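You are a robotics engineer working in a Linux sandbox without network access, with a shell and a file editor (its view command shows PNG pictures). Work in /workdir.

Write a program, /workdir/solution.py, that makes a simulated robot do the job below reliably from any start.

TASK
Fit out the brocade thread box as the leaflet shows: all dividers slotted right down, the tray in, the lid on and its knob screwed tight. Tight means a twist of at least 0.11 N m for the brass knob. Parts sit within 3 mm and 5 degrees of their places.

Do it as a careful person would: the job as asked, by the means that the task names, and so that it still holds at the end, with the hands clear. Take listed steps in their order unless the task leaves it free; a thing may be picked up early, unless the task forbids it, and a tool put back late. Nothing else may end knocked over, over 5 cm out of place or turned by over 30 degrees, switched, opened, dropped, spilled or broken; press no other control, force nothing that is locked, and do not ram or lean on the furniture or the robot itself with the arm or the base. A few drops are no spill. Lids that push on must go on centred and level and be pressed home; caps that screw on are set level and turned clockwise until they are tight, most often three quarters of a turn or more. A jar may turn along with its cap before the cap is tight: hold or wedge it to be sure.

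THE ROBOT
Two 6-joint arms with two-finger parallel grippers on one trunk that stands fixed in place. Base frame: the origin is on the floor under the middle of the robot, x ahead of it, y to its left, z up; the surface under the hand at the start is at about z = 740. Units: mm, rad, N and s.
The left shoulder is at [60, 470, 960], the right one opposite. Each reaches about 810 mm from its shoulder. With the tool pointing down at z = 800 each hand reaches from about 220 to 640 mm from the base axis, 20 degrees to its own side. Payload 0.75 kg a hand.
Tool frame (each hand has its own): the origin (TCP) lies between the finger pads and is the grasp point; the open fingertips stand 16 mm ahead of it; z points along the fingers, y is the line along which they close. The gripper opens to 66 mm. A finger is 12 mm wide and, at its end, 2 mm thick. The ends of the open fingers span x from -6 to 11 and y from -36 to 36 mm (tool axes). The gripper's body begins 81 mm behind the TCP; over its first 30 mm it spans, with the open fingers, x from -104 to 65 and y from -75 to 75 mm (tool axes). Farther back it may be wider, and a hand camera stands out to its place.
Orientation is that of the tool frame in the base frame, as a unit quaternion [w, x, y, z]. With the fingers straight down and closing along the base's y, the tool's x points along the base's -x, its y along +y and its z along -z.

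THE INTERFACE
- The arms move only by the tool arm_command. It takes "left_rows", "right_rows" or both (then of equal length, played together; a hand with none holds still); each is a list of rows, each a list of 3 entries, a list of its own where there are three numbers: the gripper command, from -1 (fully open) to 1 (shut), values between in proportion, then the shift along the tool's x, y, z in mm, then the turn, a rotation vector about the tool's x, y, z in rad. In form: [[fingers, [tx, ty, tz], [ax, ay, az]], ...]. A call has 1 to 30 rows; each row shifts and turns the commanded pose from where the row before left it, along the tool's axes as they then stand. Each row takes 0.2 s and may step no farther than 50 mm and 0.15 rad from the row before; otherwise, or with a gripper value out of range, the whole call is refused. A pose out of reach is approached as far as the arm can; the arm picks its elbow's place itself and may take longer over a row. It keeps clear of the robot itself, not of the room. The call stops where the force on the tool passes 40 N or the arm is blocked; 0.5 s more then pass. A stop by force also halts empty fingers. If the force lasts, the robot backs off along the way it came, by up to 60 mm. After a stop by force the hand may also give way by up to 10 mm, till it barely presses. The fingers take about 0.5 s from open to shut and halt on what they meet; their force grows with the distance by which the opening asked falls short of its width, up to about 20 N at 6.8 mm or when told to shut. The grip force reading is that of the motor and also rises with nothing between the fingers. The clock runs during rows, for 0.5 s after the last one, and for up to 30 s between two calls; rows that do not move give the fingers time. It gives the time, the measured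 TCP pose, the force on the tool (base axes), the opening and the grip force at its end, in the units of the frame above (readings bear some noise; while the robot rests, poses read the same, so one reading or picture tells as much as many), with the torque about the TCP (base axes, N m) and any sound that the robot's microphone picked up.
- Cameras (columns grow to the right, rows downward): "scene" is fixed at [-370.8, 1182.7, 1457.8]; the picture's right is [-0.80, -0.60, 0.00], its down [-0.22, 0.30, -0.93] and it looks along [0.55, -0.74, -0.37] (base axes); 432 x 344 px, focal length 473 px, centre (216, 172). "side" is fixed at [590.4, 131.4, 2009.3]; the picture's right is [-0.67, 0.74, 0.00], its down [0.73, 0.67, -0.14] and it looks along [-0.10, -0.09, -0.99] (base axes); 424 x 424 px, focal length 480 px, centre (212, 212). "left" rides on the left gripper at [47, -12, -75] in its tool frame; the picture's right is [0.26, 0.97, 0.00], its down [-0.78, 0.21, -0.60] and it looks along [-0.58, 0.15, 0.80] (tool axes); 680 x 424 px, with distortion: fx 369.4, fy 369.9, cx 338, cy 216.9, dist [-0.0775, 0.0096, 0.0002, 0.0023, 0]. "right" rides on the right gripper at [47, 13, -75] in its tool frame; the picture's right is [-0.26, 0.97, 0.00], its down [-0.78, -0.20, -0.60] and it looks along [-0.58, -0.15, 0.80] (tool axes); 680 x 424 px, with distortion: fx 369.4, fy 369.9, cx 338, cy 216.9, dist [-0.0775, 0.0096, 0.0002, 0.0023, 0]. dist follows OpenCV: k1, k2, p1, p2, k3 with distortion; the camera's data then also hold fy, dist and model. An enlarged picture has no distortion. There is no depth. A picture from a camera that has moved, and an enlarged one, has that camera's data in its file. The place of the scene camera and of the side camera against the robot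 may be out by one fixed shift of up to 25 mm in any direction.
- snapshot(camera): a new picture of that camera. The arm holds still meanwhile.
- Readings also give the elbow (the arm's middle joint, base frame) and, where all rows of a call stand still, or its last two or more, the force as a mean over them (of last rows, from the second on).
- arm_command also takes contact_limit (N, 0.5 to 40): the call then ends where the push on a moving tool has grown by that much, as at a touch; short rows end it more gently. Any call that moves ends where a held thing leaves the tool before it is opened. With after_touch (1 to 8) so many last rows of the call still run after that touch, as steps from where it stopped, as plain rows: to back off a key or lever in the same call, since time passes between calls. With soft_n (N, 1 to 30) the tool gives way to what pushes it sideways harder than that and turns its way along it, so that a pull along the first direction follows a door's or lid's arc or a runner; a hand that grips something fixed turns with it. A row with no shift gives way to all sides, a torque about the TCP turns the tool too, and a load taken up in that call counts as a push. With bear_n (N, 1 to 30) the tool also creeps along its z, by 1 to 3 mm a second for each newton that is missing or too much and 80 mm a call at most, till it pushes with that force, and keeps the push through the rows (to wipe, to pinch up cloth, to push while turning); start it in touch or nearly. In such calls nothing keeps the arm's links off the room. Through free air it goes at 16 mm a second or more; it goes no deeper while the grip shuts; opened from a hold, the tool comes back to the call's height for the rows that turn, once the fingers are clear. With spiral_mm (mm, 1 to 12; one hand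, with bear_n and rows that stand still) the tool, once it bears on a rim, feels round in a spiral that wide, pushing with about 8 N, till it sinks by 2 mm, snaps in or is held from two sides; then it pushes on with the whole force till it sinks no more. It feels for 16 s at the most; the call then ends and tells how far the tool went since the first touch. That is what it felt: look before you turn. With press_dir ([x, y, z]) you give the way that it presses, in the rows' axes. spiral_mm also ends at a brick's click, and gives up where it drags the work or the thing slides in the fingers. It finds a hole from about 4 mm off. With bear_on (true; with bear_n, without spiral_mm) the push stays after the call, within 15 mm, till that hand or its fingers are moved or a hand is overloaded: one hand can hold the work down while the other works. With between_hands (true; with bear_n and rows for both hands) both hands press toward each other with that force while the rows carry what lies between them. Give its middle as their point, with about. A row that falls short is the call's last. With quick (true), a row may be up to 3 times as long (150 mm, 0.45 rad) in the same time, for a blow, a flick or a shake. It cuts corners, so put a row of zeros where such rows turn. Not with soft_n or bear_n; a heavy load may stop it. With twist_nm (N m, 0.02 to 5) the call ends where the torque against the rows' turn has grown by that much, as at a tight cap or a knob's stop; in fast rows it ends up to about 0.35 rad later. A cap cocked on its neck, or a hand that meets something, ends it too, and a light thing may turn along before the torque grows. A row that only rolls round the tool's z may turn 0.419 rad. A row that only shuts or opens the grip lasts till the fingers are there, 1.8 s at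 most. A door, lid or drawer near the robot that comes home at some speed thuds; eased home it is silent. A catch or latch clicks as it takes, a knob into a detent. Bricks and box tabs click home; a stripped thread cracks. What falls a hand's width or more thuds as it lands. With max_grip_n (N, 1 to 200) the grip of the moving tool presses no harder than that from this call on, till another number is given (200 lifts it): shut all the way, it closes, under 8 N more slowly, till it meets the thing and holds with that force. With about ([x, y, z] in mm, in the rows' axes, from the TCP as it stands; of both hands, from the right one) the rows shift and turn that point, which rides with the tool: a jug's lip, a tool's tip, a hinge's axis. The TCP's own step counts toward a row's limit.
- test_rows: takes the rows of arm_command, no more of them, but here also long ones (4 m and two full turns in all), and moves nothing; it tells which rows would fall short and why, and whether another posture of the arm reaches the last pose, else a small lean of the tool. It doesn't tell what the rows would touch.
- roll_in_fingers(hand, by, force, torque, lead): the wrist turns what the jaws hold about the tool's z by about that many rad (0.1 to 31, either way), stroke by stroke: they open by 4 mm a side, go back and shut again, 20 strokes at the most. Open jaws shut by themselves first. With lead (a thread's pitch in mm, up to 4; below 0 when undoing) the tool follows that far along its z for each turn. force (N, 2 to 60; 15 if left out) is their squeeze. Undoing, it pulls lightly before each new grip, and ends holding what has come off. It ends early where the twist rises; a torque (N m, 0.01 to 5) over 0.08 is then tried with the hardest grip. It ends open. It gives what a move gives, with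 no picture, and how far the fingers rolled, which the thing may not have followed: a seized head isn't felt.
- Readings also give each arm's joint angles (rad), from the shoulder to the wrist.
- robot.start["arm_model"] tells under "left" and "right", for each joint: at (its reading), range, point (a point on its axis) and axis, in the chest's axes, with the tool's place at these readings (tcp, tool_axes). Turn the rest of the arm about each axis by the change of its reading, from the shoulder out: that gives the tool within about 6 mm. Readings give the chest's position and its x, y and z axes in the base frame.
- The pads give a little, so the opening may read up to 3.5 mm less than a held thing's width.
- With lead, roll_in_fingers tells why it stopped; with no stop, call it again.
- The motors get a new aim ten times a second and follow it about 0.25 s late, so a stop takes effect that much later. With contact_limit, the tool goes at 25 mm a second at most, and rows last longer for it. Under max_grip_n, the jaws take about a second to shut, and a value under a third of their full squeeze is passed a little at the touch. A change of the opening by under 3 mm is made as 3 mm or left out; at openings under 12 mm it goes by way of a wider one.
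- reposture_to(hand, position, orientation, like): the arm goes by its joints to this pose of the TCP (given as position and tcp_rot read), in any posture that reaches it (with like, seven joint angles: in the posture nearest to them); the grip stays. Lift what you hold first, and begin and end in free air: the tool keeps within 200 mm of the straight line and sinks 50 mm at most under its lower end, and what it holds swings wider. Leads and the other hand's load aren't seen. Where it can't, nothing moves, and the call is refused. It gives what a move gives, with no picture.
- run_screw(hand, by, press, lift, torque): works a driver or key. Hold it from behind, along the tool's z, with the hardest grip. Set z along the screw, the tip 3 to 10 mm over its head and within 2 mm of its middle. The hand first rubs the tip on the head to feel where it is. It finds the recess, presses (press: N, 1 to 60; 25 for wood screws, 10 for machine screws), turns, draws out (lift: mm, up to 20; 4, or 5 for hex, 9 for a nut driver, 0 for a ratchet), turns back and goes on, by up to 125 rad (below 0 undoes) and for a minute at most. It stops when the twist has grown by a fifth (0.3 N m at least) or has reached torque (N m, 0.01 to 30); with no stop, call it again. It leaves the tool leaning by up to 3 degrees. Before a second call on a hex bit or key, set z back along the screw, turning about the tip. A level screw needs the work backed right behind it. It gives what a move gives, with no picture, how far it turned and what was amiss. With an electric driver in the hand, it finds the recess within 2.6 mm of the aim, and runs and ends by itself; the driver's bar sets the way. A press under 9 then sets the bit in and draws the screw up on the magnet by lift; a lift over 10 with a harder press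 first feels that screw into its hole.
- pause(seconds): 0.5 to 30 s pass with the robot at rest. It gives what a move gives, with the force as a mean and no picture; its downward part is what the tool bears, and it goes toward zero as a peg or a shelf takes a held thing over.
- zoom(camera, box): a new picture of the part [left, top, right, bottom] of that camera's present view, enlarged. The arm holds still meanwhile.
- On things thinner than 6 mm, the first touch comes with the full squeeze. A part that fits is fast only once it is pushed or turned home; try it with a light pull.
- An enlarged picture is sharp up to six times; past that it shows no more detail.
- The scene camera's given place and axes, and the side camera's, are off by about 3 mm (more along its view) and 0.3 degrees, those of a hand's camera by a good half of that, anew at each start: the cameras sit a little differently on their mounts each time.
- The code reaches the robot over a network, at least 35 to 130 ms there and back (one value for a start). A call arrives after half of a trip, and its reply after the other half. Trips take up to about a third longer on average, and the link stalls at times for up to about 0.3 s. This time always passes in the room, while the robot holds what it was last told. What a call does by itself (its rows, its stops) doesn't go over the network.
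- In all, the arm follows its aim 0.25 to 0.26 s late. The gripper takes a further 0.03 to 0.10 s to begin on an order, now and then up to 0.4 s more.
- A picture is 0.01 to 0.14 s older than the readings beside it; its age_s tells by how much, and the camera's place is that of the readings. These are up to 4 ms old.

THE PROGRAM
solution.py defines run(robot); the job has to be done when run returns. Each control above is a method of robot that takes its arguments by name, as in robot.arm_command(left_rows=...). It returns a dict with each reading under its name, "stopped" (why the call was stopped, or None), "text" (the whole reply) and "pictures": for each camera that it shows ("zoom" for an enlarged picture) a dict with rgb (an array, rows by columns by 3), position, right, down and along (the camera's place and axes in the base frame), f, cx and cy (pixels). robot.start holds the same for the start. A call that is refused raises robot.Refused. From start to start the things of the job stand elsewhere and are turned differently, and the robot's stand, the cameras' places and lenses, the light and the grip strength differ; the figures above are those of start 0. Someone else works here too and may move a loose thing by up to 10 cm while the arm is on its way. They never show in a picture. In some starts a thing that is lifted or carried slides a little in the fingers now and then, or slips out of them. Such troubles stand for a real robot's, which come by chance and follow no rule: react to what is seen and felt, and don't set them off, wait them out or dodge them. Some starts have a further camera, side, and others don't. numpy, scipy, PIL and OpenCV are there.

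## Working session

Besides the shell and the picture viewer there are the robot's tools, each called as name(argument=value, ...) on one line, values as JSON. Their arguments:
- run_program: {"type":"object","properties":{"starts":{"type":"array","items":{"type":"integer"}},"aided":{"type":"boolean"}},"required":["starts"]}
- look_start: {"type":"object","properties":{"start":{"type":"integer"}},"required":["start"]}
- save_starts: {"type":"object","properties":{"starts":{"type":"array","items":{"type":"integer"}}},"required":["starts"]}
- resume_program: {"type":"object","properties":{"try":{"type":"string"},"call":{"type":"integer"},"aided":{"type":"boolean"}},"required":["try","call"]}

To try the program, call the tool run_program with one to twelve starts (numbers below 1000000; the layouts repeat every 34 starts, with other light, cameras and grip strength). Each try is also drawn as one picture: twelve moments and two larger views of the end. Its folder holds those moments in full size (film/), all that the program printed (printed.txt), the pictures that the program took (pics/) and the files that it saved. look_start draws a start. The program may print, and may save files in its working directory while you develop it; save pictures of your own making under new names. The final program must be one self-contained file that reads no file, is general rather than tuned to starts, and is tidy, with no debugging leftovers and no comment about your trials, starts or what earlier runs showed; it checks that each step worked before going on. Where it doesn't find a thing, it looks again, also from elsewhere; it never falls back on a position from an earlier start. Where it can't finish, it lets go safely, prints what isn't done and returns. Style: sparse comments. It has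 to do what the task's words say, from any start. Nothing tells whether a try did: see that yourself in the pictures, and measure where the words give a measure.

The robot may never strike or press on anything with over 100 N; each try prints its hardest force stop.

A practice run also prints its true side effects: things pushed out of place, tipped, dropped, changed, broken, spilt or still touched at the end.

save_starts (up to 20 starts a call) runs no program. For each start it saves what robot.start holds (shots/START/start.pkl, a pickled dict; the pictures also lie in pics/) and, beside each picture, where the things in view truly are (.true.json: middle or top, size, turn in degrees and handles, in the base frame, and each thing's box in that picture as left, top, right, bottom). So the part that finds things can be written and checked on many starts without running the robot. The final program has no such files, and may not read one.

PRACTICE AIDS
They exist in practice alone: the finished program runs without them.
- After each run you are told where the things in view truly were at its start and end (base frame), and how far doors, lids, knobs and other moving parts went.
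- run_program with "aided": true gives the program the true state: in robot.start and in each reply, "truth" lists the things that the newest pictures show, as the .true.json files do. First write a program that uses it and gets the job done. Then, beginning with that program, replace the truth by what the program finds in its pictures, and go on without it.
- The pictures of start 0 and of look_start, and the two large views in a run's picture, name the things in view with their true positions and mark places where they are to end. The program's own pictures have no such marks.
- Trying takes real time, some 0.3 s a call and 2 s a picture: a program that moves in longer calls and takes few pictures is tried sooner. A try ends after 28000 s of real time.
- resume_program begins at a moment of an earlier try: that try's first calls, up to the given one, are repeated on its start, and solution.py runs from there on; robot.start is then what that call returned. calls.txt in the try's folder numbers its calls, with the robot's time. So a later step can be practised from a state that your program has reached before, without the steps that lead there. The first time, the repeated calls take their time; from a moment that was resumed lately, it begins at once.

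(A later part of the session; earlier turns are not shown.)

View /workdir/runs/082_start1018/film.png

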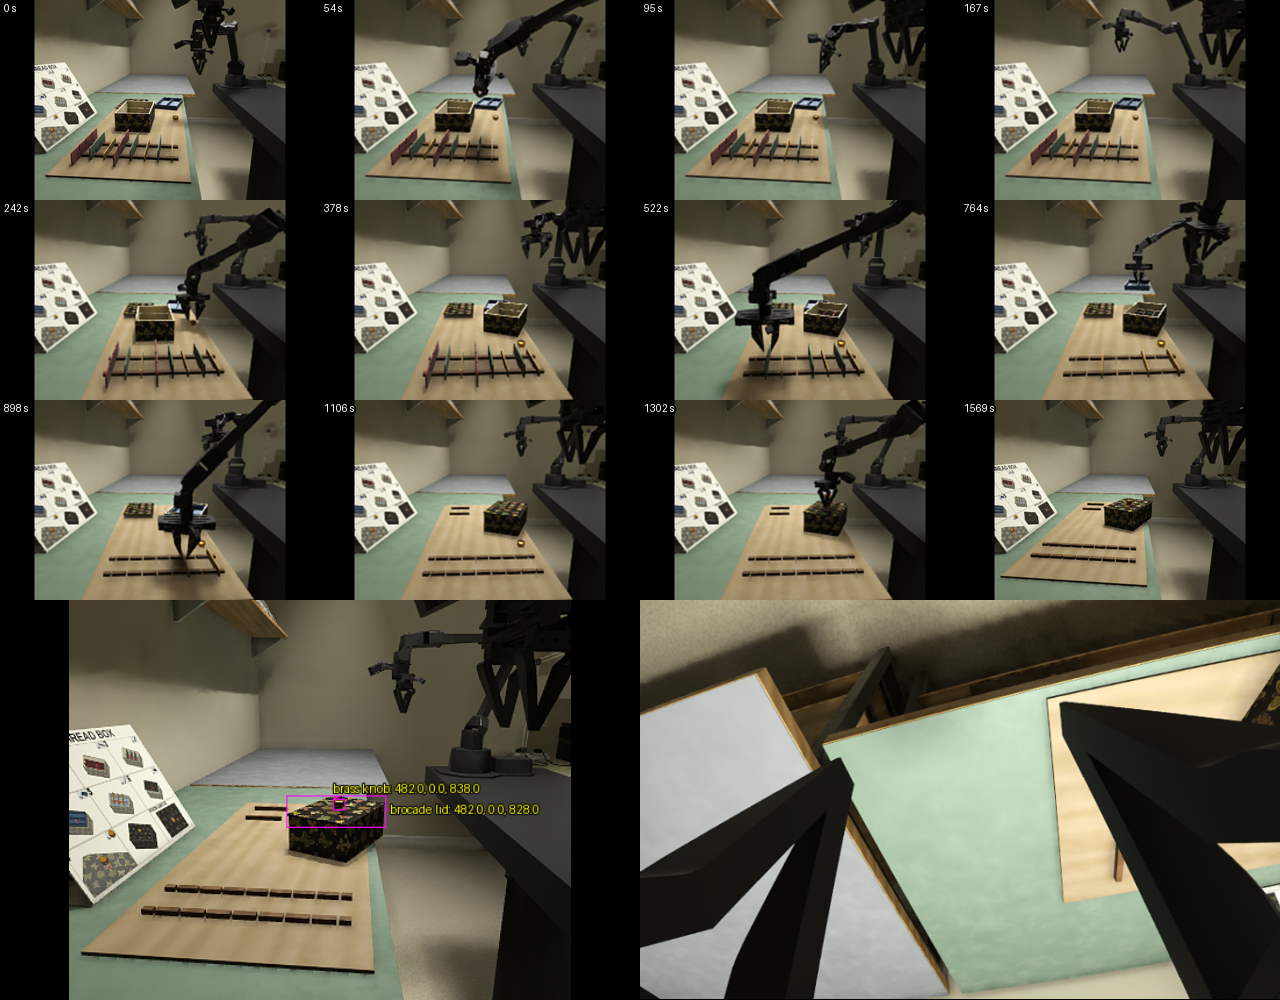

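```bash
cd /workdir && sed -n 1,16p solution.py; sed -n 100,312p solution.py
```

```text
"""Fits out the brocade thread box: dividers, tray, lid and knob, in the leaflet's order."""
from copy import copy
from functools import cache
from itertools import islice, product

import cv2
import numpy as np
from scipy.optimize import least_squares, linear_sum_assignment
from scipy.spatial.transform import Rotation

UP = np.array([0., 0., 1.])
HANDS = ('left', 'right')


# ---------------------------------------------------------------- geometry

    return rot([0, 0, yaw]) @ np.diag([-1., 1., -1.]) @ rot([0, -lean, 0]) @ rot([tip, 0, 0])


def spread(mm, deg):
    """Covariance of a pose from its standard deviations."""
    return np.diag(np.r_[np.ones(3) * mm, np.radians(np.ones(3) * deg)] ** 2)


def carried(cov, M):
    """The covariance of T @ M, given that of T."""
    A = np.zeros((6, 6))
    A[:3, :3] = A[3:, 3:] = M[:3, :3].T
    A[:3, 3:] = M[:3, :3].T @ np.cross(np.eye(3), M[:3, 3]).T
    return A @ cov @ A.T


# ---------------------------------------------------------------- the parts

BOX = np.array([200., 140., 78.])
WALL, FLOOR, LEDGE, LINER = 5., 4., 44., 5.
TRAY = np.array([188., 128., 26.])
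TRAY_WALL, TRAY_FLOOR, SPINE_TOP = 3., 3., 25.
CARD, SLOT, MOUTH, CORNER = 3., 3.8, 2.5, 4.
LID, PLUG, STUD = np.array([206., 146., 10.]), 6., 10.
KNOB, NECK = (26., 18.), 6.
# The tilts in degrees at which the knob can come to rest.
KNOB_RESTS = {'knob': 0, 'tipped knob': 44, 'sideways knob': 90, 'upturned knob': 180}
RAIL, RAILS_AT, RACK_SLOTS = (12., 320., 12.), (-38., 38.), np.arange(-140., 141., 40.)
LONG_AT, CROSS_AT = (-21.5, 21.5), (-47., 0., 47.)
SPOKES = np.array([rot([0, 0, np.pi * i / 12])[:, 0] for i in range(24)])
# The knob's neck and head, each a stack of rings.
KNOB_BODY = [np.vstack([r * SPOKES + z * UP for r, z in rings])
             for rings in (((8.1, 0), (8.1, 4)), ((8.1, 4), (13, 5.8), (13, 16.2), (7, 17.5), (0, 18)))]
BRIGHT = unit([1, 1, 1])
HUES = {'long': unit([1, -.7, -.3]), 'cross': unit([-1, .6, .4]), 'low': unit([.7, .3, -1]), 'tray': unit([-1, 0, 1])}


class Shape:
    """Edges of a part as points, each with the two faces that meet there, and the blocks that hide them."""

    def __init__(self, hue=None, creases=.5, dark=False):
        self.hue, self.creases, self.dark, self.rows, self.blocks = hue, creases, dark, [], []

    def edge(self, a, b, n1, n2, convex=True, key=None, step=4., weight=1., tinted=True):
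        a, b, n1, n2 = (np.array(v, float) for v in (a, b, n1, n2))
        t = unit(b - a)
        into = unit(np.cross(n1, t))
        into *= np.sign(into @ n2) * (-1 if convex else 1)
        n = max(1, int(np.linalg.norm(b - a) / step + .47))
        key = np.zeros(3) if key is None else key
        hue = self.hue if tinted and self.hue is not None else np.zeros(3)
        for s in (np.arange(n) + .5) / n:
            self.rows.append(np.r_[a + s * (b - a), t, n1, n2, into, key, hue, weight])

    def ring(self, hx, hy, z, n1, outward, **more):
        for sx, sy in ((1, 0), (-1, 0), (0, 1), (0, -1)):
            c, d = np.array([sx * hx, sy * hy, z]), np.array([abs(sy) * hx, abs(sx) * hy, 0])
            self.edge(c - d, c + d, n1, (sx * outward, sy * outward, 0), **more)

    def posts(self, hx, hy, z0, z1, convex=True, **more):
        s = 1 if convex else -1
        for sx in (-1, 1):
            for sy in (-1, 1):
                self.edge((sx * hx, sy * hy, z0), (sx * hx, sy * hy, z1), (s * sx, 0, 0), (0, s * sy, 0), convex, **more)

    def block(self, lo, hi):
        self.blocks.append(np.sort([lo, hi], axis=0))

    def shell(self, size, wall, floor):
        hx, hy, h = size[0] / 2, size[1] / 2, size[2]
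        self.block((-hx, -hy, 0), (hx, hy, floor))
        for s in (-1, 1):
            self.block((s * hx, -hy, 0), (s * (hx - wall), hy, h))
            self.block((-hx, s * hy, 0), (hx, s * (hy - wall), h))

    def card(self, length, z0, z1, slots, depth, corner):
        """An upright card along x; slots are cut from above if depth > 0, else from below."""
        h = length / 2

        def side(z, d):
            line = [(-h + corner, z)]
            for x in slots if d else ():
                m = np.sign(d) * MOUTH
                line += [(x - SLOT / 2 - MOUTH, z), (x - SLOT / 2, z - m), (x - SLOT / 2, z - d),
                         (x + SLOT / 2, z - d), (x + SLOT / 2, z - m), (x + SLOT / 2 + MOUTH, z)]
            return line + [(h - corner, z)]
        loop = (side(z0, min(depth, 0)) + [(h, z0 + corner), (h, z1 - corner)]
                + side(z1, max(depth, 0))[::-1] + [(-h, z1 - corner), (-h, z0 + corner)])
        for (xa, za), (xb, zb) in zip(loop, loop[1:] + loop[:1]):
            if np.hypot(xb - xa, zb - za) < 4.5:
                continue
            n = unit([zb - za, 0, xa - xb])
            for s in (-1, 1):
                y = s * CARD / 2
                self.edge((xa, y, za), (xb, y, zb), n, (0, s, 0), key=BRIGHT if n[2] > .9 else None,
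                          step=4. if abs(n[2]) > .9 else 2.5)
        self.block((-h, -CARD / 2, z0), (h, CARD / 2, z1))

    def done(self):
        r = np.array(self.rows)
        self.points, self.tangents, self.n1, self.n2, self.into, self.keys, self.hues = np.split(r[:, :21], 7, axis=1)
        self.weights = r[:, 21]
        self.blocks = np.array(self.blocks, float)
        lo, hi = self.points.min(0), self.points.max(0)
        self.corners = np.array([(x, y, z) for x in (lo[0], hi[0]) for y in (lo[1], hi[1]) for z in (lo[2], hi[2])])
        self.middle = (lo + hi) / 2
        return self


def box_shape():
    s = Shape()
    hx, hy, h = BOX[0] / 2, BOX[1] / 2, BOX[2]
    ix, iy = hx - WALL, hy - WALL
    s.ring(hx, hy, h, UP, 1, key=BRIGHT, step=5.)
    s.ring(ix, iy, h, UP, -1, key=BRIGHT, step=5.)
    s.ring(hx, hy, 0, -UP, 1, step=10., weight=.5)
    s.posts(hx, hy, 0, h, step=8.)
    s.shell(BOX, WALL, FLOOR)
    for e in (-1, 1):
        x = e * (ix - LINER)
        cuts = (-iy - SLOT / 2,) + LONG_AT + (iy + SLOT / 2,)
        for a, b in zip(cuts, cuts[1:]):
            s.edge((x, a + 5, LEDGE), (x, b - 5, LEDGE), UP, (-e, 0, 0), key=BRIGHT, step=6.)
            s.edge((e * ix, a + 5, LEDGE), (e * ix, b - 5, LEDGE), UP, (-e, 0, 0), False, key=BRIGHT, step=6.)
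            s.block((x, a + SLOT / 2, 0), (e * ix, b - SLOT / 2, LEDGE))
        for y in LONG_AT:
            for d in (-1, 1):
                s.edge((x, y + d * SLOT / 2, FLOOR + 6), (x, y + d * SLOT / 2, LEDGE - 4), (-e, 0, 0), (0, -d, 0), step=5.)
    return s.done()


def tray_shape():
    s = Shape(HUES['tray'])
    hx, hy, h = TRAY[0] / 2, TRAY[1] / 2, TRAY[2]
    s.ring(hx, hy, h, UP, 1, key=BRIGHT, step=5.)
    s.ring(hx - TRAY_WALL, hy - TRAY_WALL, h, UP, -1, key=BRIGHT, step=5.)
    s.ring(hx - TRAY_WALL, hy - TRAY_WALL, TRAY_FLOOR, UP, -1, convex=False, key=BRIGHT, step=8., weight=.7)
    s.ring(hx, hy, 0, -UP, 1, step=8., weight=.7, tinted=False)
    s.posts(hx, hy, 0, h, tinted=False)
    s.shell(TRAY, TRAY_WALL, TRAY_FLOOR)
    s.card(TRAY[0] - 2 * TRAY_WALL, TRAY_FLOOR, SPINE_TOP, CROSS_AT, 11., CORNER)
    return s.done()


def lid_shape():
    s = Shape(-BRIGHT, creases=0., dark=True)
    hx, hy = LID[:2] / 2 - .2
    s.ring(hx, hy, LID[2], UP, 1, step=5.)
    s.ring(hx, hy, PLUG, -UP, 1, step=5., weight=.3)
    s.block((-hx, -hy, PLUG), (hx, hy, LID[2]))
    return s.done()


def knob_shape():
    """The room that the knob takes up, however it rests."""
    s, r = Shape(), KNOB[0] / 2
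    s.ring(r, r, KNOB[1], UP, 1)
    s.posts(r, r, 0, KNOB[1])
    s.block((-.7 * r, -.7 * r, 0), (.7 * r, .7 * r, KNOB[1]))
    return s.done()


def toppled(tilt):
    """The knob's pose at that tilt, in a level frame on the ground under the middle of its head."""
    T = pose(R=rot([0, np.radians(tilt), 0])) @ pose((0, 0, -(NECK + KNOB[1]) / 2))
    return raised(T, -apply(T, np.vstack(KNOB_BODY))[:, 2].min())


def rack_shape():
    s = Shape(-BRIGHT)
    ends = np.r_[-RAIL[1] / 2, np.repeat(RACK_SLOTS, 2) + np.tile([-2, 2], len(RACK_SLOTS)), RAIL[1] / 2]
    w, h = RAIL[0] / 2, RAIL[2]
    for x, (a, b) in product(RAILS_AT, ends.reshape(-1, 2)):
        for e, y in ((-1, a), (1, b)):
            s.edge((x + e * w, a, h), (x + e * w, b, h), UP, (e, 0, 0), key=BRIGHT, step=7.)
            s.edge((x + e * w, a, 0), (x + e * w, b, 0), -UP, (e, 0, 0), step=12., weight=.4)
            if abs(y) == RAIL[1] / 2:
                s.edge((x - w, y, h), (x + w, y, h), UP, (0, e, 0), key=BRIGHT, step=2.)
        s.block((x - w, a, 0), (x + w, b, h))
    return s.done()


def fingers_shape():
    """The outline of the open fingertips as their own hand's camera sees it, in the tool's frame."""
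    s = Shape(-BRIGHT)
    for e in (-1, 1):
        s.edge((8, 33 * e, 15.85), (0, 33 * e, 15.9), (0, -e, 0), UP, step=.7)
        s.edge((8.65, 35 * e, 14), (15.45, 50 * e, -20), (1, 0, .3), (-.5, e, .5), step=2.4)
    s.block((-6, -36, 0), (-5, -35, 1))
    return s.done()


def divider_shape(kind):
    s = Shape(HUES[kind])
    length, height, slots, depth = DIVIDERS[kind]
    s.card(length, 0., height, slots, depth, CORNER)
    return s.done()


DIVIDERS = {'long': (189., 40., CROSS_AT, 20.), 'cross': (129., 40., LONG_AT, -20.), 'low': (121., 22., (0.,), -11.)}
SHAPES = {'fingers': fingers_shape(), 'box': box_shape(), 'tray': tray_shape(), 'lid': lid_shape(), 'knob': knob_shape(),
          'rack': rack_shape(), **{kind: divider_shape(kind) for kind in DIVIDERS}}

# The solid parts of a hand that holds something thin, in the tool's frame.
GRIPPER = np.array([[(-9, -9, -8), (11, 9, 17)], [(-16, -22, -40), (20, 22, -8)], [(-22, -35, -60), (24, 35, -40)],
                    [(-28, -45, -81), (30, 45, -60)], [(-104, -75, -220), (65, 75, -81)]], float)


# ---------------------------------------------------------------- vision

# What the left hand's fingers cover of its own camera's view, at unit distance; the right hand is its mirror image.
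OPEN_FINGERS = ([(-1.1, -.28), (-.29, -.35), (-.28, -.2), (-.74, .7), (-1.1, .7)],
                [(.3, -.19), (1.1, .2), (1.1, .7), (.4, .7), (.25, -.08)])
```

```bash
cd /workdir && sed -n 1325,1660p solution.py
```

```text
# Twists in N m: the first is enough if the fingers then slip, the second is aimed at.
FIRM, TIGHT = .13, .2
# How far the hand aims below a knob that it turns, so that it keeps the lid down.
BEAR = 6.


def pinch(point, yaw, lean, middle=3.):
    """The tool's pose with the middle of its fingertips at that point; lean is in degrees."""
    return pose(point, pointing(yaw, np.radians(lean))) @ pose((-middle, 0, -TIPS))


def turns_of(kind, seat):
    n = 8 if kind == 'knob' else 2
    return np.array([seat @ turned((0, 0, 0), 2 * np.pi * i / n) for i in range(n)])


def edge_grasps(kind):
    """Ways to take a lying divider by its edges, from either face, and what each costs."""
    length, height, _, _ = DIVIDERS[kind]
    ways = list(product((0, length / 2 - 11, 11 - length / 2), (1, -1), (0, np.pi), (0, 8, 16, 24)))
    grasps = [pose((x, 0, height / 2), rot([face * np.pi / 2, 0, 0])) @ pinch(-5 * UP, yaw, lean) for x, face, yaw, lean in ways]
    return np.array(grasps), np.array([abs(x) / 10 + lean / 4 for x, _, _, lean in ways])


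def end_grasp(kind):
    """A pinch on a divider's end, along its length."""
    length, height, _, _ = DIVIDERS[kind]
    return pose((length / 2 - 20, 0, height / 2), rot([0, np.pi / 2, 0])) @ pinch((0, 0, 0), np.pi, 0)


@cache
def grasps_of(kind, upright=False):
    """Ways to pinch a part, in its own frame, and what each costs; upright keeps to those for standing the knob up."""
    if kind.endswith(BY_EDGES):
        return edge_grasps(kind.removesuffix(BY_EDGES))
    top, depth, _, most, _ = HOLDS[kind]
    turns, step = (2, 3) if kind in DIVIDERS or kind == 'tray' else (2 if KNOB_RESTS.get(kind) else 24, 9)
    ways = product(np.arange(turns) * 2 * np.pi / turns, [0] if upright else range(0, most + 1, step))
    if upright and KNOB_RESTS.get(kind):
        ways = zip((np.pi, 0), LEANS)
    grasps, costs = [], []
    for yaw, lean in ways:
        a = np.radians(lean)
        point = rot([0, 0, yaw]) @ [depth / 2 * np.tan(a), 0, top - depth + 6 * abs(np.sin(a))]
        grasps.append(pinch(point, yaw, lean, 0. if kind in KNOB_RESTS else 3.))
        costs.append((lean - (0 if kind in KNOB_RESTS else 9)) ** 2 / 25)
    return np.array(grasps), np.array(costs)


def clashes(T, width, points, margin=5.):
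    """Whether a hand at T, open that wide, would meet any of the points."""
    blocks = GRIPPER + [[[-margin, -margin - width / 2, -margin], [margin, margin + width / 2, 0]]]
    P = apply(inv(T), points)[:, None]
    return ((P > blocks[:, 0]) & (P < blocks[:, 1])).all(2).any()


class Hands(Cell):
    """Picking up, lining up and setting down."""

    def watch(self, eye, height=80., lower=0.):
        """Brings the idle hand's camera to where it sees the box and what is held over it."""
        target = self.box.p + height * UP
        for azimuth, elevation in ((52, 42), (62, 42), (42, 42), (72, 45), (62, 34), (52, 52), (80, 36)):
            T = eye.viewpoint(target, -eye.side * np.radians(azimuth), np.radians(elevation - lower), 400)
            if eye.can(T):
                if np.linalg.norm(eye.T[:3, 3] - T[:3, 3]) > 25:
                    self.rise(eye)
                    eye.travel(T)
                    eye.glide(T)
                    self.watched = None
                return
        raise Trouble('there is no place to watch the box from')

    def approach(self, arm, T):
        """Goes to T, or as near it as the arm reaches, from high enough to pass over everything."""
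        self.rise(arm)
        heights = (CLEAR - T[2, 3], 0) if T[2, 3] < CLEAR - 25 else (0,)
        arm.travel(*[arm.drawn_in(raised(T, z)) for z in heights])

    def leave(self, arm):
        arm.glide(arm.drawn_in(raised(arm.tool(arm.goal), 45), 0), 12, 0, 0)
        arm.width = OPEN
        self.rise(arm)

    def check(self, arm, part, mm, deg, least=.45):
        """Measures a part from where the hand is."""
        if part is self.knob:
            view = arm.look(apply(part.T, part.shape.corners * 1.7))
            score, T = match_knob([view], part.T, part.hold, np.linspace(-15, 15, 7))
            seen = score > .72
        else:
            view = arm.look(part.corners())
            found = self.measure(view, part, self.looseness(part, mm, deg), (.8, .15))
            seen, T = found.good(least, 12), self.grounded(view, part, found.T) if part.resting else found.T
        if not seen:
            raise Lost(f'the {part.kind} is not where it was')
        part.put(T)

    def looseness(self, part, mm, deg):
        if not part.resting:
            return spread(mm, 2 * deg)
        return spread([mm, mm, .4], [.15, .15, deg]) + LEANING * (part.kind in DIVIDERS)

    def take(self, arm, part, grasp):
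        _, depth, width, _, _ = HOLDS[part.hold]
        way = yaw_of(part.T @ grasp) + np.pi
        if part.kind in DIVIDERS:
            way += np.sign(wrap(arm.bearing(part.p) - way)) * np.radians(50)
        elif part.kind != 'tray':
            way = arm.bearing(part.p)
        distance, steep = 330 if part.kind in ('tray', 'lid') else 270, np.radians(67 if part is self.knob else 55)
        views = [arm.drawn_in(arm.viewpoint(part.p + 15 * UP, w, steep, distance)) for w in (way, arm.bearing(part.p))]
        self.approach(arm, next((T for T in views if arm.can(T)), views[-1]))
        self.check(arm, part, 4., 2.)
        back = 30 * (part is self.knob)
        self.approach(arm, backed(raised(part.T @ grasp, depth + 40 - back), back))
        self.check(arm, part, *((2., .7) if part.kind == 'lid' else (.7, .3)), least=.3)
        T, part.origin = part.T @ grasp, part.T
        by_edges = part.hold.endswith(BY_EDGES)
        if by_edges:
            ground = self.ground(part, part.middle[None])[0]
            part.put(raised(part.T, max(ground + CARD / 2 - part.middle[2], 0)))
            T = raised(T, max(ground - 1.5 - apply(T, FINGERTIP)[:, 2].min(), 0))
        arm.grip(width + 14)
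        free = arm.settle(raised(T, depth + 5)) and arm.settle(T, 6, (1.5, 1.5, 1.5, 1, 1, 1), 4)
        if not free and arm.T[2, 3] > T[2, 3] + 5:
            raise Lost(f'something is in the way over the {part.kind}')
        if part.kind == 'tray':
            found = self.measure(arm.look(), part, (1., .5), (1., .3))
            if found.shown > 25 and found.score < .3:
                raise Lost('the tray has moved')
        arm.grip(0, gentle=by_edges)
        self.take_hold(arm, part)
        arm.glide(raised(T, 20), 4, rest=4)
        self.rise(arm)

    def take_hold(self, arm, part):
        """Notes that the shut fingers hold a part, which they have drawn to the middle between them."""
        top, depth, width, _, _ = HOLDS[part.hold]
        if not arm.holds(width):
            raise Lost(f'the fingers missed the {part.kind}')
        part.attach(arm)
        part.rel = pose((0, -apply(part.rel, (0, 0, top - depth / 2))[1], 0)) @ part.rel
        part.resting, arm.load = False, width

    def meet(self, card, grasp):
        """Holds a divider out to the other hand, which is to take it by that grasp; either end may count as its front."""
        giver, taker = card.carrier, card.carrier.mate
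        ways = product((300, 380, 460), (-60, 0, 60), (1060, 1130, 1200), (-.5, 0, .5), (.5, .8, 1.1), np.arange(12) * np.pi / 6)
        gives = np.array([pose(p, pointing(giver.bearing(p) + yaw, lean) @ rot([0, 0, roll])) for *p, yaw, lean, roll in ways])
        rels = turns_of(card.kind, card.rel)
        steps = rels @ grasp
        takes = gives[:, None] @ steps
        apart = np.linalg.norm(steps[:, :3, 3] - 120 * (steps[:, :3, 2] - UP), axis=1)
        costs = giver.unease(gives)[:, None] + taker.unease(takes) + 2 * (apart.max() - apart)
        for index in np.argsort(costs, axis=None)[:np.isfinite(costs).sum()]:
            i, g = np.unravel_index(index, costs.shape)
            if giver.can(gives[i], backed(gives[i], 120)) and taker.can(takes[i, g], *takes[i, g] @ PEEKS):
                card.rel = rels[g]
                self.park(taker)
                giver.travel(gives[i])
                giver.settle(gives[i])
                return
        raise Trouble('the hands have no place to meet')

    def hand_over(self, card, grasp):
        """Passes a divider to the other hand, which pinches its faces."""
        giver, taker = card.carrier, card.carrier.mate
        self.meet(card, grasp)
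        taker.travel(card.T @ grasp @ PEEKS[0])
        for _ in range(3):
            for peek, own in zip(PEEKS, (spread(4., 2.), spread([.5, 1.5, .5], .7))):
                taker.glide(card.T @ grasp @ peek, 15)
                found = self.measure(taker.look(card.corners()), card, own, (.3, .1), 4)
                if found.good(.45, 20):
                    card.put(found.T)
            T = card.T @ grasp
            taker.grip(CARD + 22)
            taker.settle(backed(T, 40), 8)
            taker.settle(T, 6)
            taker.grip(0)
            if taker.holds(CARD):
                giver.grip(giver.load + 16)
                card.hold = card.kind
                card.origin = raised(card.T, self.box.p[2] + BOX[2] - card.corners()[:, 2].min())
                self.take_hold(taker, card)
                giver.glide(backed(giver.tool(giver.goal), 110), 12, 0, 0)
                giver.width = OPEN
                return self.park(giver)
            taker.grip(OPEN)
            taker.glide(backed(T, 55))
        raise Trouble(f'the {taker.name} hand could not take a divider over')

    def let_go(self, arm, part, base, seat):
        arm.grip(HOLDS[part.hold][2] + 11)
        part.carrier, part.rel = base, seat

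    def sight(self, eye, base, part=None, own=IN_HAND):
        """Measures the box, the base in it and a part, all in one picture."""
        view = eye.look(np.vstack([self.box.corners(), (part or base).corners()]))
        for spreads in ((2.5, 1.5), (7., 4.)):
            found = self.measure(view, self.box, spreads, (.3, .08) if self.watched is eye else (1., .3))
            if found.good(.55, 40):
                self.box.put(found.T)
                self.watched = eye
                break
        if base is self.tray:
            found = self.measure(view, base, (.7, .3), (.1, .03))
            if found.good(.5, 60):
                base.put(found.T)
        if part is None:
            return True
        if part.carrier in self.arms:
            pads = pose((0, 0, -10)) @ part.rel
            found = self.measure(view, part, carried(own, pads), (.3, .1))
            if not found.good(.6, 25):
                slid = self.measure(view, part, carried(SLID, pads), (.3, .1), 4)
                found = slid if slid.score > found.score + .1 else found
        else:
            found = self.measure(view, part, own, (.3, .1))
        if found.good(.45, 25):
            part.put(found.T)
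        return found.good(.45, 25)

    def bring(self, part, T, pace=5., within=(1., 1., 2., .6, .6, .4), tries=2):
        """Settles the hand so that the part in it is at T."""
        return part.carrier.settle(T @ inv(part.rel), pace, within, tries, T)

    def slot_in(self, arm, card, base, seat):
        """Lines a divider up at the mouths of its slots and lets it slide down them."""
        entry, skew = ENTRIES[card.kind]
        skew *= np.sign(wrap(arm.bearing(base.p) - yaw_of(base.T @ seat @ inv(card.rel)) - np.pi))
        rim = self.box.p[2] + BOX[2] - base.p[2]

        def at(z, yaw=0., aside=0.):
            return base.T @ raised(seat, z - seat[2, 3]) @ turned((0, aside, 0), np.radians(yaw))

        self.approach(arm, at(rim + 50, skew) @ inv(card.rel))
        self.bring(card, at(rim + 12, skew), 10, (2, 2, 3, 1, 1, 1))
        self.sight(arm.mate, base, card)
        if skew:
            self.bring(card, at(rim + 4, skew), tries=1)
            self.bring(card, at(LEDGE + 6, skew))
            self.bring(card, at(LEDGE + 6), 8, tries=1)
            self.sight(arm.mate, base, card, STEADY)
        for aside in (0, 0, 2, -2, 3.5, -3.5):
            self.bring(card, at(entry + 4, 0, aside), within=(1, .8, 2, 1, 1, .4))
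            self.bring(card, at(entry, 0, aside), within=(1, .7, 1.8, 1, 1, .4), tries=6)
            hold = inv(card.rel)
            if self.drop(arm, card, base, seat, aside):
                if card.kind == 'low':
                    self.straighten(arm, card, hold)
                return self.leave(arm)
            card.put(at(entry + 1, 0, aside))
            self.take_hold(arm, card)
            self.sight(arm.mate, base, card, SLID)
        self.let_go(arm, card, base, inv(base.T) @ card.T)
        self.leave(arm)

    def drop(self, arm, card, base, seat, aside):
        """Lets a divider go and feels whether it has gone down; if not, the fingers end shut on it."""
        hold = inv(card.rel)
        # With the fingertips 5 mm over where the card's top belongs, they shut on nothing once it is down.
        depth = HOLDS[card.kind][0] - apply(hold, FINGERTIP)[:, 2].min()
        over = base.T @ seat @ pose((0, aside, depth + 5))
        self.let_go(arm, card, base, seat)
        for again in range(3):
            if again:
                arm.glide(raised(arm.tool(arm.goal), -4), 2, rest=4)
                arm.grip(CARD + 11)
            if again or card.kind != 'long':
                arm.settle(over @ hold, 5, (2, .7, 1.8, 1, 1, .4), 4, over)
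            arm.grip(0)
            if arm.opening < 1:
                return True
        return False

    def straighten(self, arm, card, hold):
        """Pinches a low divider beside the tray's spine, as it can lean in its slot."""
        T = card.T @ pose((22 * np.sign(hold[0, 0]), 0, 0)) @ hold
        arm.grip(CARD + 11)
        arm.glide(raised(T, HOLDS['low'][1] + 5), 6, rest=0)
        arm.settle(raised(T, 1), 4, (2.5, .6, 2, 1, 1, 1), 4, card.T)
        arm.grip(0)
        arm.grip(CARD + 11)

    def lower_in(self, arm, tray, box, seat):
        """Sets the tray into the box: one corner first, then level along each of the two walls there."""
        half, dip = TRAY[:2] / 2, 9.
        signs = np.sign(apply(inv(box.T), arm.shoulder)[:2])
        corner = seat[:3, :3].T @ np.r_[signs * half, 0]
        tilt = np.array([-signs[1] / half[1], signs[0] / half[0], 0]) * (dip + 6) / 2

        def at(z, gaps, shares):
            place = np.r_[signs * (BOX[:2] / 2 - WALL - gaps), z]
            return box.T @ pose(place, rot(tilt * np.r_[shares, 0]) @ seat[:3, :3]) @ pose(-corner)

        self.hover(arm, tray, at(BOX[2] + 40, 1, (0, 0)))
        push = 2.
        for _ in range(5):
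            self.bring(tray, at(BOX[2] + 6, 5, (1, 1)), 8)
            self.sight(arm.mate, box, tray, STEADY)
            self.bring(tray, at(BOX[2] - dip, 5, (1, 1)), 4, (1.2, 1.2, 1.5, .6, .6, .3), 5)
            for gaps, shares in (((5, -1), (1, 1)), ((5, -push - .5), (0, 1)), ((-1, -push), (0, 1)), ((-3, -push), (0, 0))):
                self.bring(tray, at(BOX[2] - dip, np.array(gaps), shares), 1.5, (1.5, 1.5, 2, 1, 1, 1))
            self.sight(arm.mate, box, tray)
            # A long side that has stayed as high as the rim rides on it.
            near, far = apply(inv(box.T) @ tray.T, np.outer([1, -1], corner * [0, 1, 0]))[:, 2]
            if max(near, far) < BOX[2] - 3.5:
                break
            push += 1.2 if far > near else -1.6
            self.bring(tray, at(BOX[2] + 8, 1, (0, 0)), 4, tries=1)
        self.bring(tray, box.T @ raised(seat, 4), 4, tries=1)
        self.let_go(arm, tray, box, seat)
        self.leave(arm)

    def hover(self, arm, part, T):
        """Shows a part to the other hand's camera, high over the box."""
        self.approach(arm, T @ inv(part.rel))
        arm.settle(arm.tool(arm.goal), tries=1)
        self.sight(arm.mate, self.box, part)

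    def put_lid(self, arm, lid, box, seat):
        """Rests the lid on the rim with one corner dipped in, and rubs it toward that corner and back till it drops."""
        inward = np.r_[np.sign(apply(inv(box.T), arm.shoulder)[:2]), 0]
        tilt = rot(np.r_[-inward[1] / TRAY[1], inward[0] / TRAY[0], 0] * 9)
        # The dark lid shows its edges only well clear of the dark box.
        self.hover(arm, lid, box.T @ raised(seat, 105))
        self.bring(lid, box.T @ pose(-4 * inward + (BOX[2] + 14) * UP, tilt @ seat[:3, :3]), 8, (1.2, 1.2, 2, .8, .8, .4), 4)
        arm.rub(3.)
        for share in (3.5, -3, 0):
            arm.rub(3., (apply(box.T, share * inward) - lid.p) * [1, 1, 0], 12)
        self.let_go(arm, lid, box, seat)
        self.leave(arm)

    def over_lid(self, arm, p):
```

```bash
cd /workdir && sed -n 1828,1875p solution.py; sed -n 2030,2259p solution.py; grep -n '#dev' src/*.py | cut -c1-220
```

```text
class Job(Hands):
    """Brings the work within reach and fits the parts."""

    def __init__(self, robot):
        super().__init__(robot)
        self.parts, self.drawn = [], []

    def base_of(self, part):
        return {'low': self.tray, 'knob': self.lid}.get(part.kind, self.box)

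    def seats_in_box(self, part):
        """The poses that a part may have in the finished box."""
        base, seat = self.base_of(part), SEATS[part.kind][self.of_kind(part.kind).index(part)]
        return turns_of(part.kind, seat if base is self.box else SEATS[base.kind][0] @ seat)

    def efforts(self, kind, starts, ends, upright=False):
        """What it costs to take a part from a start to one of the ends, by [start,] arm, end and grasp."""
        grasps, costs = grasps_of(kind, upright)
        return np.stack([costs + arm.strain(starts[..., None, None, :, :] @ grasps, 30)
                         + arm.strain(ends[..., None, :, :] @ grasps, HOLDS[kind][4]) for arm in self.arms], -3)

    def at_stud(self, part):
        return np.linalg.norm((part.p - self.lid.p)[:2]) < 9

    def barred(self, part, upright=False):
        """For each grasp, infinite if the hand would meet another thing on its way there, else zero."""
        _, depth, width, _, _ = HOLDS[part.hold]
        points = np.vstack([apply(t.T, t.shape.points) for t in self.things if t is not part and t.carrier is not part
                            and not (part.hold in DIVIDERS and t.kind in (*DIVIDERS, 'rack') and not t.done)])
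        if not self.at_stud(part):
            points = np.vstack([points, apply(self.lid.T, (LID[2] + STUD) * UP)])
        points = points[np.linalg.norm(points - part.p, axis=1) < 260]
        return np.array([np.inf if clashes(T, width + 14, points) or clashes(raised(T, depth + 40), OPEN, points) else 0
                         for T in part.T @ grasps_of(part.hold, upright)[0]])

    def choose(self, part, ends, upright=False):
        """The best arm, grasp and end for taking a part to one of the ends, or None."""
        costs = self.efforts(part.hold, part.T, ends, upright) + self.barred(part, upright)
        grasps = grasps_of(part.hold, upright)[0]
        for index in np.argsort(costs, axis=None)[:np.isfinite(costs).sum()]:
            a, end, g = np.unravel_index(index, costs.shape)
            arm, T, U = self.arms[a], part.T @ grasps[g], ends[end] @ grasps[g]
            if arm.can(T, U, *[arm.drawn_in(raised(V, 130)) for V in (T, U)]):
                return arm, grasps[g], end
        return None

                self.set_down(way[0], part, T)
                return True
        raise Trouble(f'the {part.kind} is out of reach')

    def retry(self, part, attempt):
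        """Repeats an attempt till it works, and looks for the part again whenever it was lost."""
        for _ in range(12 if part is self.knob else 6):
            try:
                if attempt():
                    return
            except Lost as lost:
                print(f'Looking for the {part.kind} again: {lost}.')
                self.recover(part)
        raise Trouble(f'the {part.kind} could not be fitted')

    def recover(self, part):
        if part.carrier is not self.rack:
            part.attach(self.rack)
        for arm in self.arms:
            if arm.T[2, 3] < CLEAR - 20:
                arm.grip(HOLDS[part.hold][2] + 14)
                self.leave(arm)
            arm.width = OPEN
        if part.kind in DIVIDERS:
            part.hold = part.kind
            self.find_fallen(part)
        elif part is self.knob:
            self.find_knob()
        else:
            part.resting = True
            self.find(part)

    def take_lying(self, arm, card, grasp):
        """Lifts a lying divider by its edges and takes it back from the other hand by that grasp.

        If the fingers have no room beside it, it is only pushed clear, and the result is false."""
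        card.hold, lying = card.kind + BY_EDGES, card.T
        grasps, costs = grasps_of(card.hold)
        costs = costs + arm.strain(lying @ grasps, 30) + np.where((lying @ grasps)[:, 2, 2] < -.75, 0, np.inf)
        for shift in sorted(grid((-28, -28), (29, 29), 7), key=np.linalg.norm):
            card.put(pose(shift) @ lying)
            free = costs + self.barred(card)
            if np.isfinite(free).any():
                break
        else:
            raise Trouble(f'a fallen {card.kind} divider cannot be reached')
        card.put(lying)
        self.park(arm.mate)
        if shift.any():
            self.push(arm, card.middle + CARD / 2 * UP, lying @ grasps[costs.argmin()], 3., shift + 4 * unit(shift))
            self.recover(card)
            return False
        self.take(arm, card, grasps[free.argmin()])
        self.hand_over(card, end_grasp(card.kind))
        self.hand_over(card, grasp)
        return True

    def right_knob(self, knob):
        """Turns a toppled knob to its next resting state and sets it on the lid, or only moves it to where that can be done."""
        tilt = KNOB_RESTS[knob.hold]
        spots = [apply(self.lid.T, (x, y, LID[2])) for x, y in product((-62, -40, 0, 40, 62), (-36, 0, 36)) if x or y]
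        places = np.array([turned(p, yaw) for p, yaw in product(spots, np.arange(12) * np.pi / 6)])
        turn = toppled(max(tilt - LEANS[0] + LEANS[1], 0)) @ inv(toppled(tilt))
        ends, then = places @ turn, 'sideways knob' if tilt > 90 else 'knob'
        way = self.choose(knob, ends, True)
        if way is None:
            costs = self.efforts(knob.hold, places, places[:, None] @ turn, True).min((1, 2, 3))
            ends, then = places[costs < costs.min() + 10], knob.hold
            way = self.choose(knob, ends)
        if way is None:
            return self.set_aside(knob, [self.box])
        arm, grasp, i = way
        self.park(arm.mate)
        self.take(arm, knob, grasp)
        change = toppled(tilt) @ inv(toppled(KNOB_RESTS[then]))
        knob.hold, knob.rel = then, knob.rel @ change
        self.set_down(arm, knob, ends[i] @ change)

    def fit_knob(self, knob):
        if KNOB_RESTS[knob.hold]:
            self.right_knob(knob)
            if not self.knob_near(knob.p):
                raise Lost('the knob has rolled away')
            return False
        lid, seats = self.lid, turns_of('knob', SEATS['knob'][0])
        way = self.choose(knob, lid.T @ seats, True)
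        if way is None:
            return not self.set_aside(knob, [self.box])
        arm, grasp, i = way
        self.park(arm.mate)
        if not self.at_stud(knob):
            self.take(arm, knob, grasp)
        self.approach(arm, lid.T @ raised(seats[i], 45) @ grasp)
        self.screw_on(arm, knob, lid, seats[i])
        knob.done = True
        return True

    def fit_part(self, part):
        if part is self.knob:
            return self.fit_knob(part)
        base = self.base_of(part)
        taken = [t.p for t in self.of_kind(part.kind) if t.done and t is not part]
        free = [s for s in SEATS[part.kind] if all(np.linalg.norm(apply(base.T, s[:3, 3]) - p) > 15 for p in taken)]
        # The seats farthest from the watching hand come first, so that no divider hides the next.
        watcher = self.nearer(part.p).mate.shoulder
        seats = turns_of(part.kind, max(free, key=lambda s: np.linalg.norm(apply(base.T, s[:3, 3]) - watcher)))
        lying = part.kind in DIVIDERS and part.T[2, 2] < .85
        way = self.choose(Thing(part.kind, level(part.T)) if lying else part, base.T @ seats)
        if way is None:
            if part is not self.tray:
                raise Trouble(f'the {part.kind} is out of reach')
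            return not self.set_aside(part, [self.box])
        arm, grasp, i = way
        if lying and not self.take_lying(arm, part, grasp):
            return False
        self.watch(arm.mate)
        if not lying:
            self.take(arm, part, grasp)
        place = {'tray': self.lower_in, 'lid': self.put_lid}.get(part.kind, self.slot_in)
        try:
            place(arm, part, base, seats[i])
        except Slipped:
            if np.linalg.norm((part.p - apply(base.T, seats[i][:3, 3]))[:2]) > 15:
                raise
            self.let_go(arm, part, base, seats[i])
            self.leave(arm)
        if part is self.lid:
            return self.lid_seated()
        part.done = self.seated(arm, part, seats[i]) or part.kind in DIVIDERS and self.press_home(arm, part, seats[i], grasp)
        return part.done

    def press_home(self, arm, card, seat, grasp):
        """Presses on the middle of a divider that has stuck in its slots; true once it is right down."""
        for force in (3., 6., 9.):
            if card.rel[2, 3] > ENTRIES[card.kind][0] - 1 or card.rel[2, 2] < .95:
                break
            T = card.carrier.T @ raised(seat, card.rel[2, 3] - seat[2, 3])
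            self.push(arm, apply(T, DIVIDERS[card.kind][1] * UP), T @ grasp, force)
            if self.seated(arm, card, seat):
                return True
        return False

    def seated(self, arm, part, seat):
        """Looks whether a divider or the tray is right down: with the other hand's camera and, in doubt, with its own."""
        near, wide = spread([1, 1, 3], [1, 1, 2]), spread([3, 3, 12], [7, 7, 3])
        for eye, own in ((arm.mate, near), (arm, near), (arm, wide)):
            if eye is arm:
                self.survey(arm, self.box.p, 0, 330)
            part.rel = seat
            seen = self.sight(eye, part.carrier, part, own)
            miss = apply(inv(seat) @ part.rel, part.shape.corners) - part.shape.corners
            if seen and (miss < 3.5).all() and (miss > [-3.5, -3.5, -6]).all():
                part.rel = seat
                return True
            if seen and eye is arm:
                return False
        raise Lost(f'the {part.kind} is not in its seat')

    def lid_seated(self):
        """Looks from both sides whether all corners of the lid are down."""
        box, lid = self.box, self.lid
        if lid.carrier is not box:
            return False
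        seat = min(turns_of('lid', SEATS['lid'][0]), key=lambda s: abs(wrap(yaw_of(s) - yaw_of(lid.rel))))
        seen, places = [], []
        for eye in sorted(self.arms, key=lambda arm: arm is not self.watched):
            self.park(eye.mate)
            self.watch(eye, 50, 18)
            lid.rel = seat
            if self.sight(eye, box, lid, spread([1, 1, 3], [1.5, 1.5, .5])):
                seen.append(lid.rel)
            places.append(level(box.T, BOX[2]))
        box.put(between(*places, .5))
        if not seen:
            raise Lost('the lid is not on the box')
        heights = [(apply(T, lid.shape.corners) - apply(seat, lid.shape.corners))[:, 2].max() for T in seen]
        lid.done = np.mean(heights) < 4.3
        lid.rel = seat if lid.done else between(seen[0], seen[-1], .5)
        return lid.done

    def work(self):
        self.look_around()
        self.parts = [t for kind in SEATS for t in self.of_kind(kind)]
        self.arrange()
        self.fit_all()

    def arrange(self):
        self.draw_board()
        for _ in range(3):
            if not self.slide_box():
                break
        if np.linalg.norm(self.box.p - self.places[0][:3, 3]) > 60:
            self.calibrate()

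    def fit_all(self):
        for part in self.parts:
            if not part.done:
                self.retry(part, lambda: self.fit_part(part))
        self.lid.hold, self.lid.done = 'lid by knob', False
        self.retry(self.lid, lambda: self.lid_seated() or self.fit_part(self.lid))

    def free_hand(self, arm):
        for part in self.things:
            if part.carrier is arm and arm.load:
                self.set_down(arm, part, part.origin)
        if arm.T[2, 3] < CLEAR - 20:
            arm.grip(min(arm.opening + 11, OPEN))
            self.leave(arm)

    def tidy_up(self):
        """Lets go of everything, pushes the board back and takes the hands away."""
        steps = [(self.free_hand, arm) for arm in self.arms]
        if self.drawn:
            steps.append((self.move_board, self.drawn[-2::-1]))
        for step, argument in steps + [(self.park, arm) for arm in self.arms]:
            try:
                step(argument)
            except Exception as trouble:
                print('While tidying up:', trouble)


def run(robot):
    job = Job(robot)
    try:
        job.work()
    except Exception as trouble:
        print('Stopped:', trouble)
    job.tidy_up()
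    left = [part.kind for part in job.parts if not part.done] if job.parts else list(SEATS)
    print('Not fitted: ' + ', '.join(left) if left else 'All parts are fitted and the knob is tight.')
src/d_arm.py:227:            log('   settle', i, showd(miss), self.force)  #dev
src/e_cell.py:211:            log('knob near', np.round(p), view.n, round(score, 2), show(T))  #dev
src/e_cell.py:221:        log('KNOB IS', knob.hold, show(T), [round(float(f[0]), 2) for f in fits.values()], round(hole, 2), [(a['centre'], a['tilt'], a['yaw']) for k, _, a in true_things() if k == 'knob'])  #dev
src/e_cell.py:294:            log('cards', [(round(float(w), 2), k) for w, k, _ in cards])  #dev
src/f_hands.py:117:            log('knob check', view.n, part.hold, '%.2f' % score, show(T), showd(offset(part.T, T)))  #dev
src/f_hands.py:156:        log('at grasp', showd(offset(T, arm.T)))  #dev
src/f_hands.py:162:        log('shut', arm.opening, arm.force)  #dev
src/f_hands.py:165:        log('lift', arm.opening, showd(offset(raised(T, 20), arm.T)), arm.force)  #dev
src/f_hands.py:190:                log('meeting', costs[i, g], apart, g, gives[i][:3, 3], gives[i][:3, 2], takes[i, g][:3, 2], giver.joints(gives[i]), taker.joints(takes[i, g]))  #dev
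src/f_hands.py:210:            truly(self, card, 'offered')  #dev
src/f_hands.py:215:            log('passed', taker.opening, showd(offset(T, taker.T)), taker.force, giver.force)  #dev
src/f_hands.py:221:                truly(self, card, 'taken')  #dev
src/f_hands.py:273:        def tell(s):  #dev
src/f_hands.py:274:            log(s, showd(offset(base.T @ seat, card.T)), arm.force, arm.opening)  #dev
src/f_hands.py:278:        tell('hover')  #dev
src/f_hands.py:284:            tell('square seen')  #dev
src/f_hands.py:288:            tell('in')  #dev
src/f_hands.py:297:            tell('held again')  #dev
src/f_hands.py:315:            log('feel', arm.opening, showd(offset(over, arm.T @ inv(hold))))  #dev
src/f_hands.py:327:        log('straighten', arm.opening, showd(offset(card.T, arm.T @ inv(T) @ card.T)), arm.force)  #dev
src/f_hands.py:341:        def tell(s):  #dev
src/f_hands.py:342:            log(s, showd(offset(box.T @ seat, tray.T)), arm.force, arm.opening)  #dev
src/f_hands.py:344:        tell('hover')  #dev
src/f_hands.py:350:            tell('dipped')  #dev
src/f_hands.py:354:            tell('level seen')  #dev
src/f_hands.py:357:            log('sides', push, round(near, 1), round(far, 1))  #dev
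src/f_hands.py:363:        tell('down')  #dev
src/f_hands.py:381:        log('down', showd(offset(box.T @ seat, lid.T)), arm.force, arm.opening)  #dev
src/f_hands.py:384:            log('rub', showd(offset(box.T @ seat, lid.T)), arm.force, arm.opening)  #dev
src/f_hands.py:400:        tell(self, arm, 'stood')  #dev
src/f_hands.py:406:            log('pinch', arm.opening, showd(offset(self.over_lid(arm, knob.p), arm.T)))  #dev
src/f_hands.py:424:        z0 = arm.T[2, 3]  #dev
src/f_hands.py:438:        log('tug', len(shares), 'lift %.1f' % (arm.T[2, 3] - z0), np.percentile(shares, [10, 50, 90]), arm.force)  #dev
src/f_hands.py:452:            tell(self, arm, 'over')  #dev
src/f_hands.py:454:            tell(self, arm, 'down')  #dev
src/f_hands.py:457:            tell(self, arm, 'turned')  #dev
src/f_hands.py:474:        tell(self, arm, 'caught'); leans(self, 'caught')  #dev
src/f_hands.py:481:            log('stroke', bool(snug), arm.opening, arm.twist, arm.force, np.round(arm.T[:3, 3] - p, 1))  #dev
src/f_hands.py:519:        log('tighten', idle, np.round(twists, 2))  #dev
src/f_hands.py:540:        log('pushed', showd(offset(T, arm.T)), arm.force)  #dev
src/f_hands.py:551:        log('pinched', thing.kind, arm.opening, showd(offset(T, arm.T)), arm.force)  #dev
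src/f_hands.py:557:            log('dragged', show(T), 'aim', show(path[-1]), arm.opening, arm.force)  #dev
src/g_job.py:54:                log('=====', part.kind, arm.name, 'cost %.1f' % costs[a, end, g], 'lean %.0f' % (180 - tilt_of(grasps[g])))  #dev
src/g_job.py:90:        log('draw', cost, [round(o[0]) for o in options if np.isfinite(o[0])], show(path[-1] @ inv(path[0])), apply(path[-1], STUB) - apply(path[0], STUB))  #dev
src/g_job.py:166:            log('box place', cost, None if to is None else show(to))  #dev
src/g_job.py:212:                log('aside', cost, show(T))  #dev
src/g_job.py:226:                log('LOST', lost)  #dev
src/g_job.py:263:        log('lying', shift, free.min(), grasps[free.argmin()][:3, 3])  #dev
src/g_job.py:368:            log('SEATED?', part.kind, seen, miss.min(0), miss.max(0))  #dev
src/g_job.py:394:        log('LID?', np.round(heights, 1), show(places[0]), show(places[1]))  #dev
src/g_job.py:402:        checkpoint(self, 'looked')  #dev
src/g_job.py:417:                checkpoint(self, part.kind)  #dev
src/g_job.py:421:        checkpoint(self, 'end')  #dev
src/g_job.py:440:                log('TIDY', trouble)  #dev
src/g_job.py:449:        log(_tb.format_exc())  #dev
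src/g_job.py:452:    leans(job, 'tidied')  #dev
```

```bash
cd /workdir && ls tools; cat mk.sh; cat tail.py | head -150; sed -n 318,332p src/f_hands.py; sed -n 1313,1324p solution.py; sed -n 936,950p solution.py
```

```text
dev.py
dropper.py
ed.py
env.py
ev.py
hook.py
jpg.py
lay.py
leanstat.py
lg.py
lg.sh
lowhist.py
mock.py
mockall.sh
mont.py
raw.py
rec.sh
tilts.py
#!/bin/sh
# usage: mk.sh [expfile] [statefile]
cd /workdir; cat src/[a-g]_*.py tools/hook.py ${1:-exp.py} tail.py > solution.py
[ -n "$2" ] && echo "STATE='$(cat $2)'" >> solution.py
python3 -m py_compile solution.py
def run(robot):
    try: main(Spy(robot))
    except Exception as e:
        log(_tb.format_exc()); print('EXC',repr(e))
        return False

    def straighten(self, arm, card, hold):
        """Pinches a low divider beside the tray's spine, as it can lean in its slot."""
        T = card.T @ pose((22 * np.sign(hold[0, 0]), 0, 0)) @ hold
        arm.grip(CARD + 11)
        arm.glide(raised(T, HOLDS['low'][1] + 5), 6, rest=0)
        arm.settle(raised(T, 1), 4, (2.5, .6, 2, 1, 1, 1), 4, card.T)
        arm.grip(0)
        log('straighten', arm.opening, showd(offset(card.T, arm.T @ inv(T) @ card.T)), arm.force)  #dev
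        arm.grip(CARD + 11)

    def lower_in(self, arm, tray, box, seat):
        """Sets the tray into the box: one corner first, then level along each of the two walls there."""
        half, dip = TRAY[:2] / 2, 9.
         'tray': (SPINE_TOP, 18., CARD, 36, 48.), 'lid': (LID[2] + STUD, 9., 6., 45, 22.),
         'knob': (KNOB[1], 12., KNOB[0], 36, 26.), 'lid by knob': (LID[2] + KNOB[1], 11., KNOB[0], 36, 22.),
         'tipped knob': (18., 13., KNOB[0], 36, 26.), 'sideways knob': (18., 14., KNOB[0], 36, 26.),
         'upturned knob': (12., 9.5, KNOB[0], 36, 26.),
         **{kind + BY_EDGES: (height, height, height, 24, 0.) for kind, (_, height, _, _) in DIVIDERS.items()}}
# How far the hand can lean over flat ground, toward its camera and away from it.
LEANS = (45, -36)
# For each divider: the height in its base at which it enters its slots, and how askew it passes the box's rim.
ENTRIES = {'long': (LEDGE - .5, 14.), 'cross': (FLOOR + 19.5, 17.), 'low': (TRAY_FLOOR + 13.5, 0.)}
SEATS = {'long': [pose((0, y, FLOOR)) for y in LONG_AT], 'cross': [turned((x, 0, FLOOR), np.pi / 2) for x in CROSS_AT],
         'tray': [pose((0, 0, LEDGE))], 'low': [turned((x, 0, TRAY_FLOOR), np.pi / 2) for x in CROSS_AT],
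         'lid': [pose((0, 0, BOX[2] - PLUG))], 'knob': [pose((0, 0, LID[2]))]}

# ---------------------------------------------------------------- the work cell

BOARD_TOP, BOARD_HEIGHT, LID_REST, TIPS = 746., 6., 12., 16.
CLEAR = BOARD_TOP + BOX[2] + 80
# The board's outline in the frame of its rack, whose x points toward the box.
BOARD = np.array([(-140., -190.), (660., 190.)])
OVERVIEWS = {'right': ((520, -20), (380, -140), (470, -320)), 'left': ((520, 20), (360, 140), (500, 300))}
# For each part that is searched for: the steps in mm and degrees, the slack in pixels, and the least score, count and tint.
SEARCH = {'box': (10, 6, 7, .7, 170, -9), 'tray': (10, 6, 7, .42, 130, .2), 'lid': (10, 6, 7, .58, 70, 1.4),
          'long': (6, 4, 5, .66, 120, .12)}
COUNTS = {'long': 2, 'cross': 3, 'low': 3}
FALLEN = spread(4., [12., 2., 3.])
```

```bash
cd /workdir && for d in runs/080_* runs/079_*; do echo == $d; grep -E "straighten|SEATED\? low|LEANS|leans" $d/printed.txt | cut -c1-170; done | head -230
```

```text
== runs/080_start176
== runs/080_start183
== runs/080_start188
== runs/080_start189
== runs/080_start190
== runs/080_start191
== runs/080_start192
== runs/080_start193
== runs/080_start194
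== runs/080_start195
== runs/080_start196
== runs/080_start197
== runs/079_start176
== runs/079_start177
== runs/079_start178
== runs/079_start179
== runs/079_start180
== runs/079_start181
== runs/079_start182
== runs/079_start183
== runs/079_start184
== runs/079_start185
== runs/079_start186
== runs/079_start187
```

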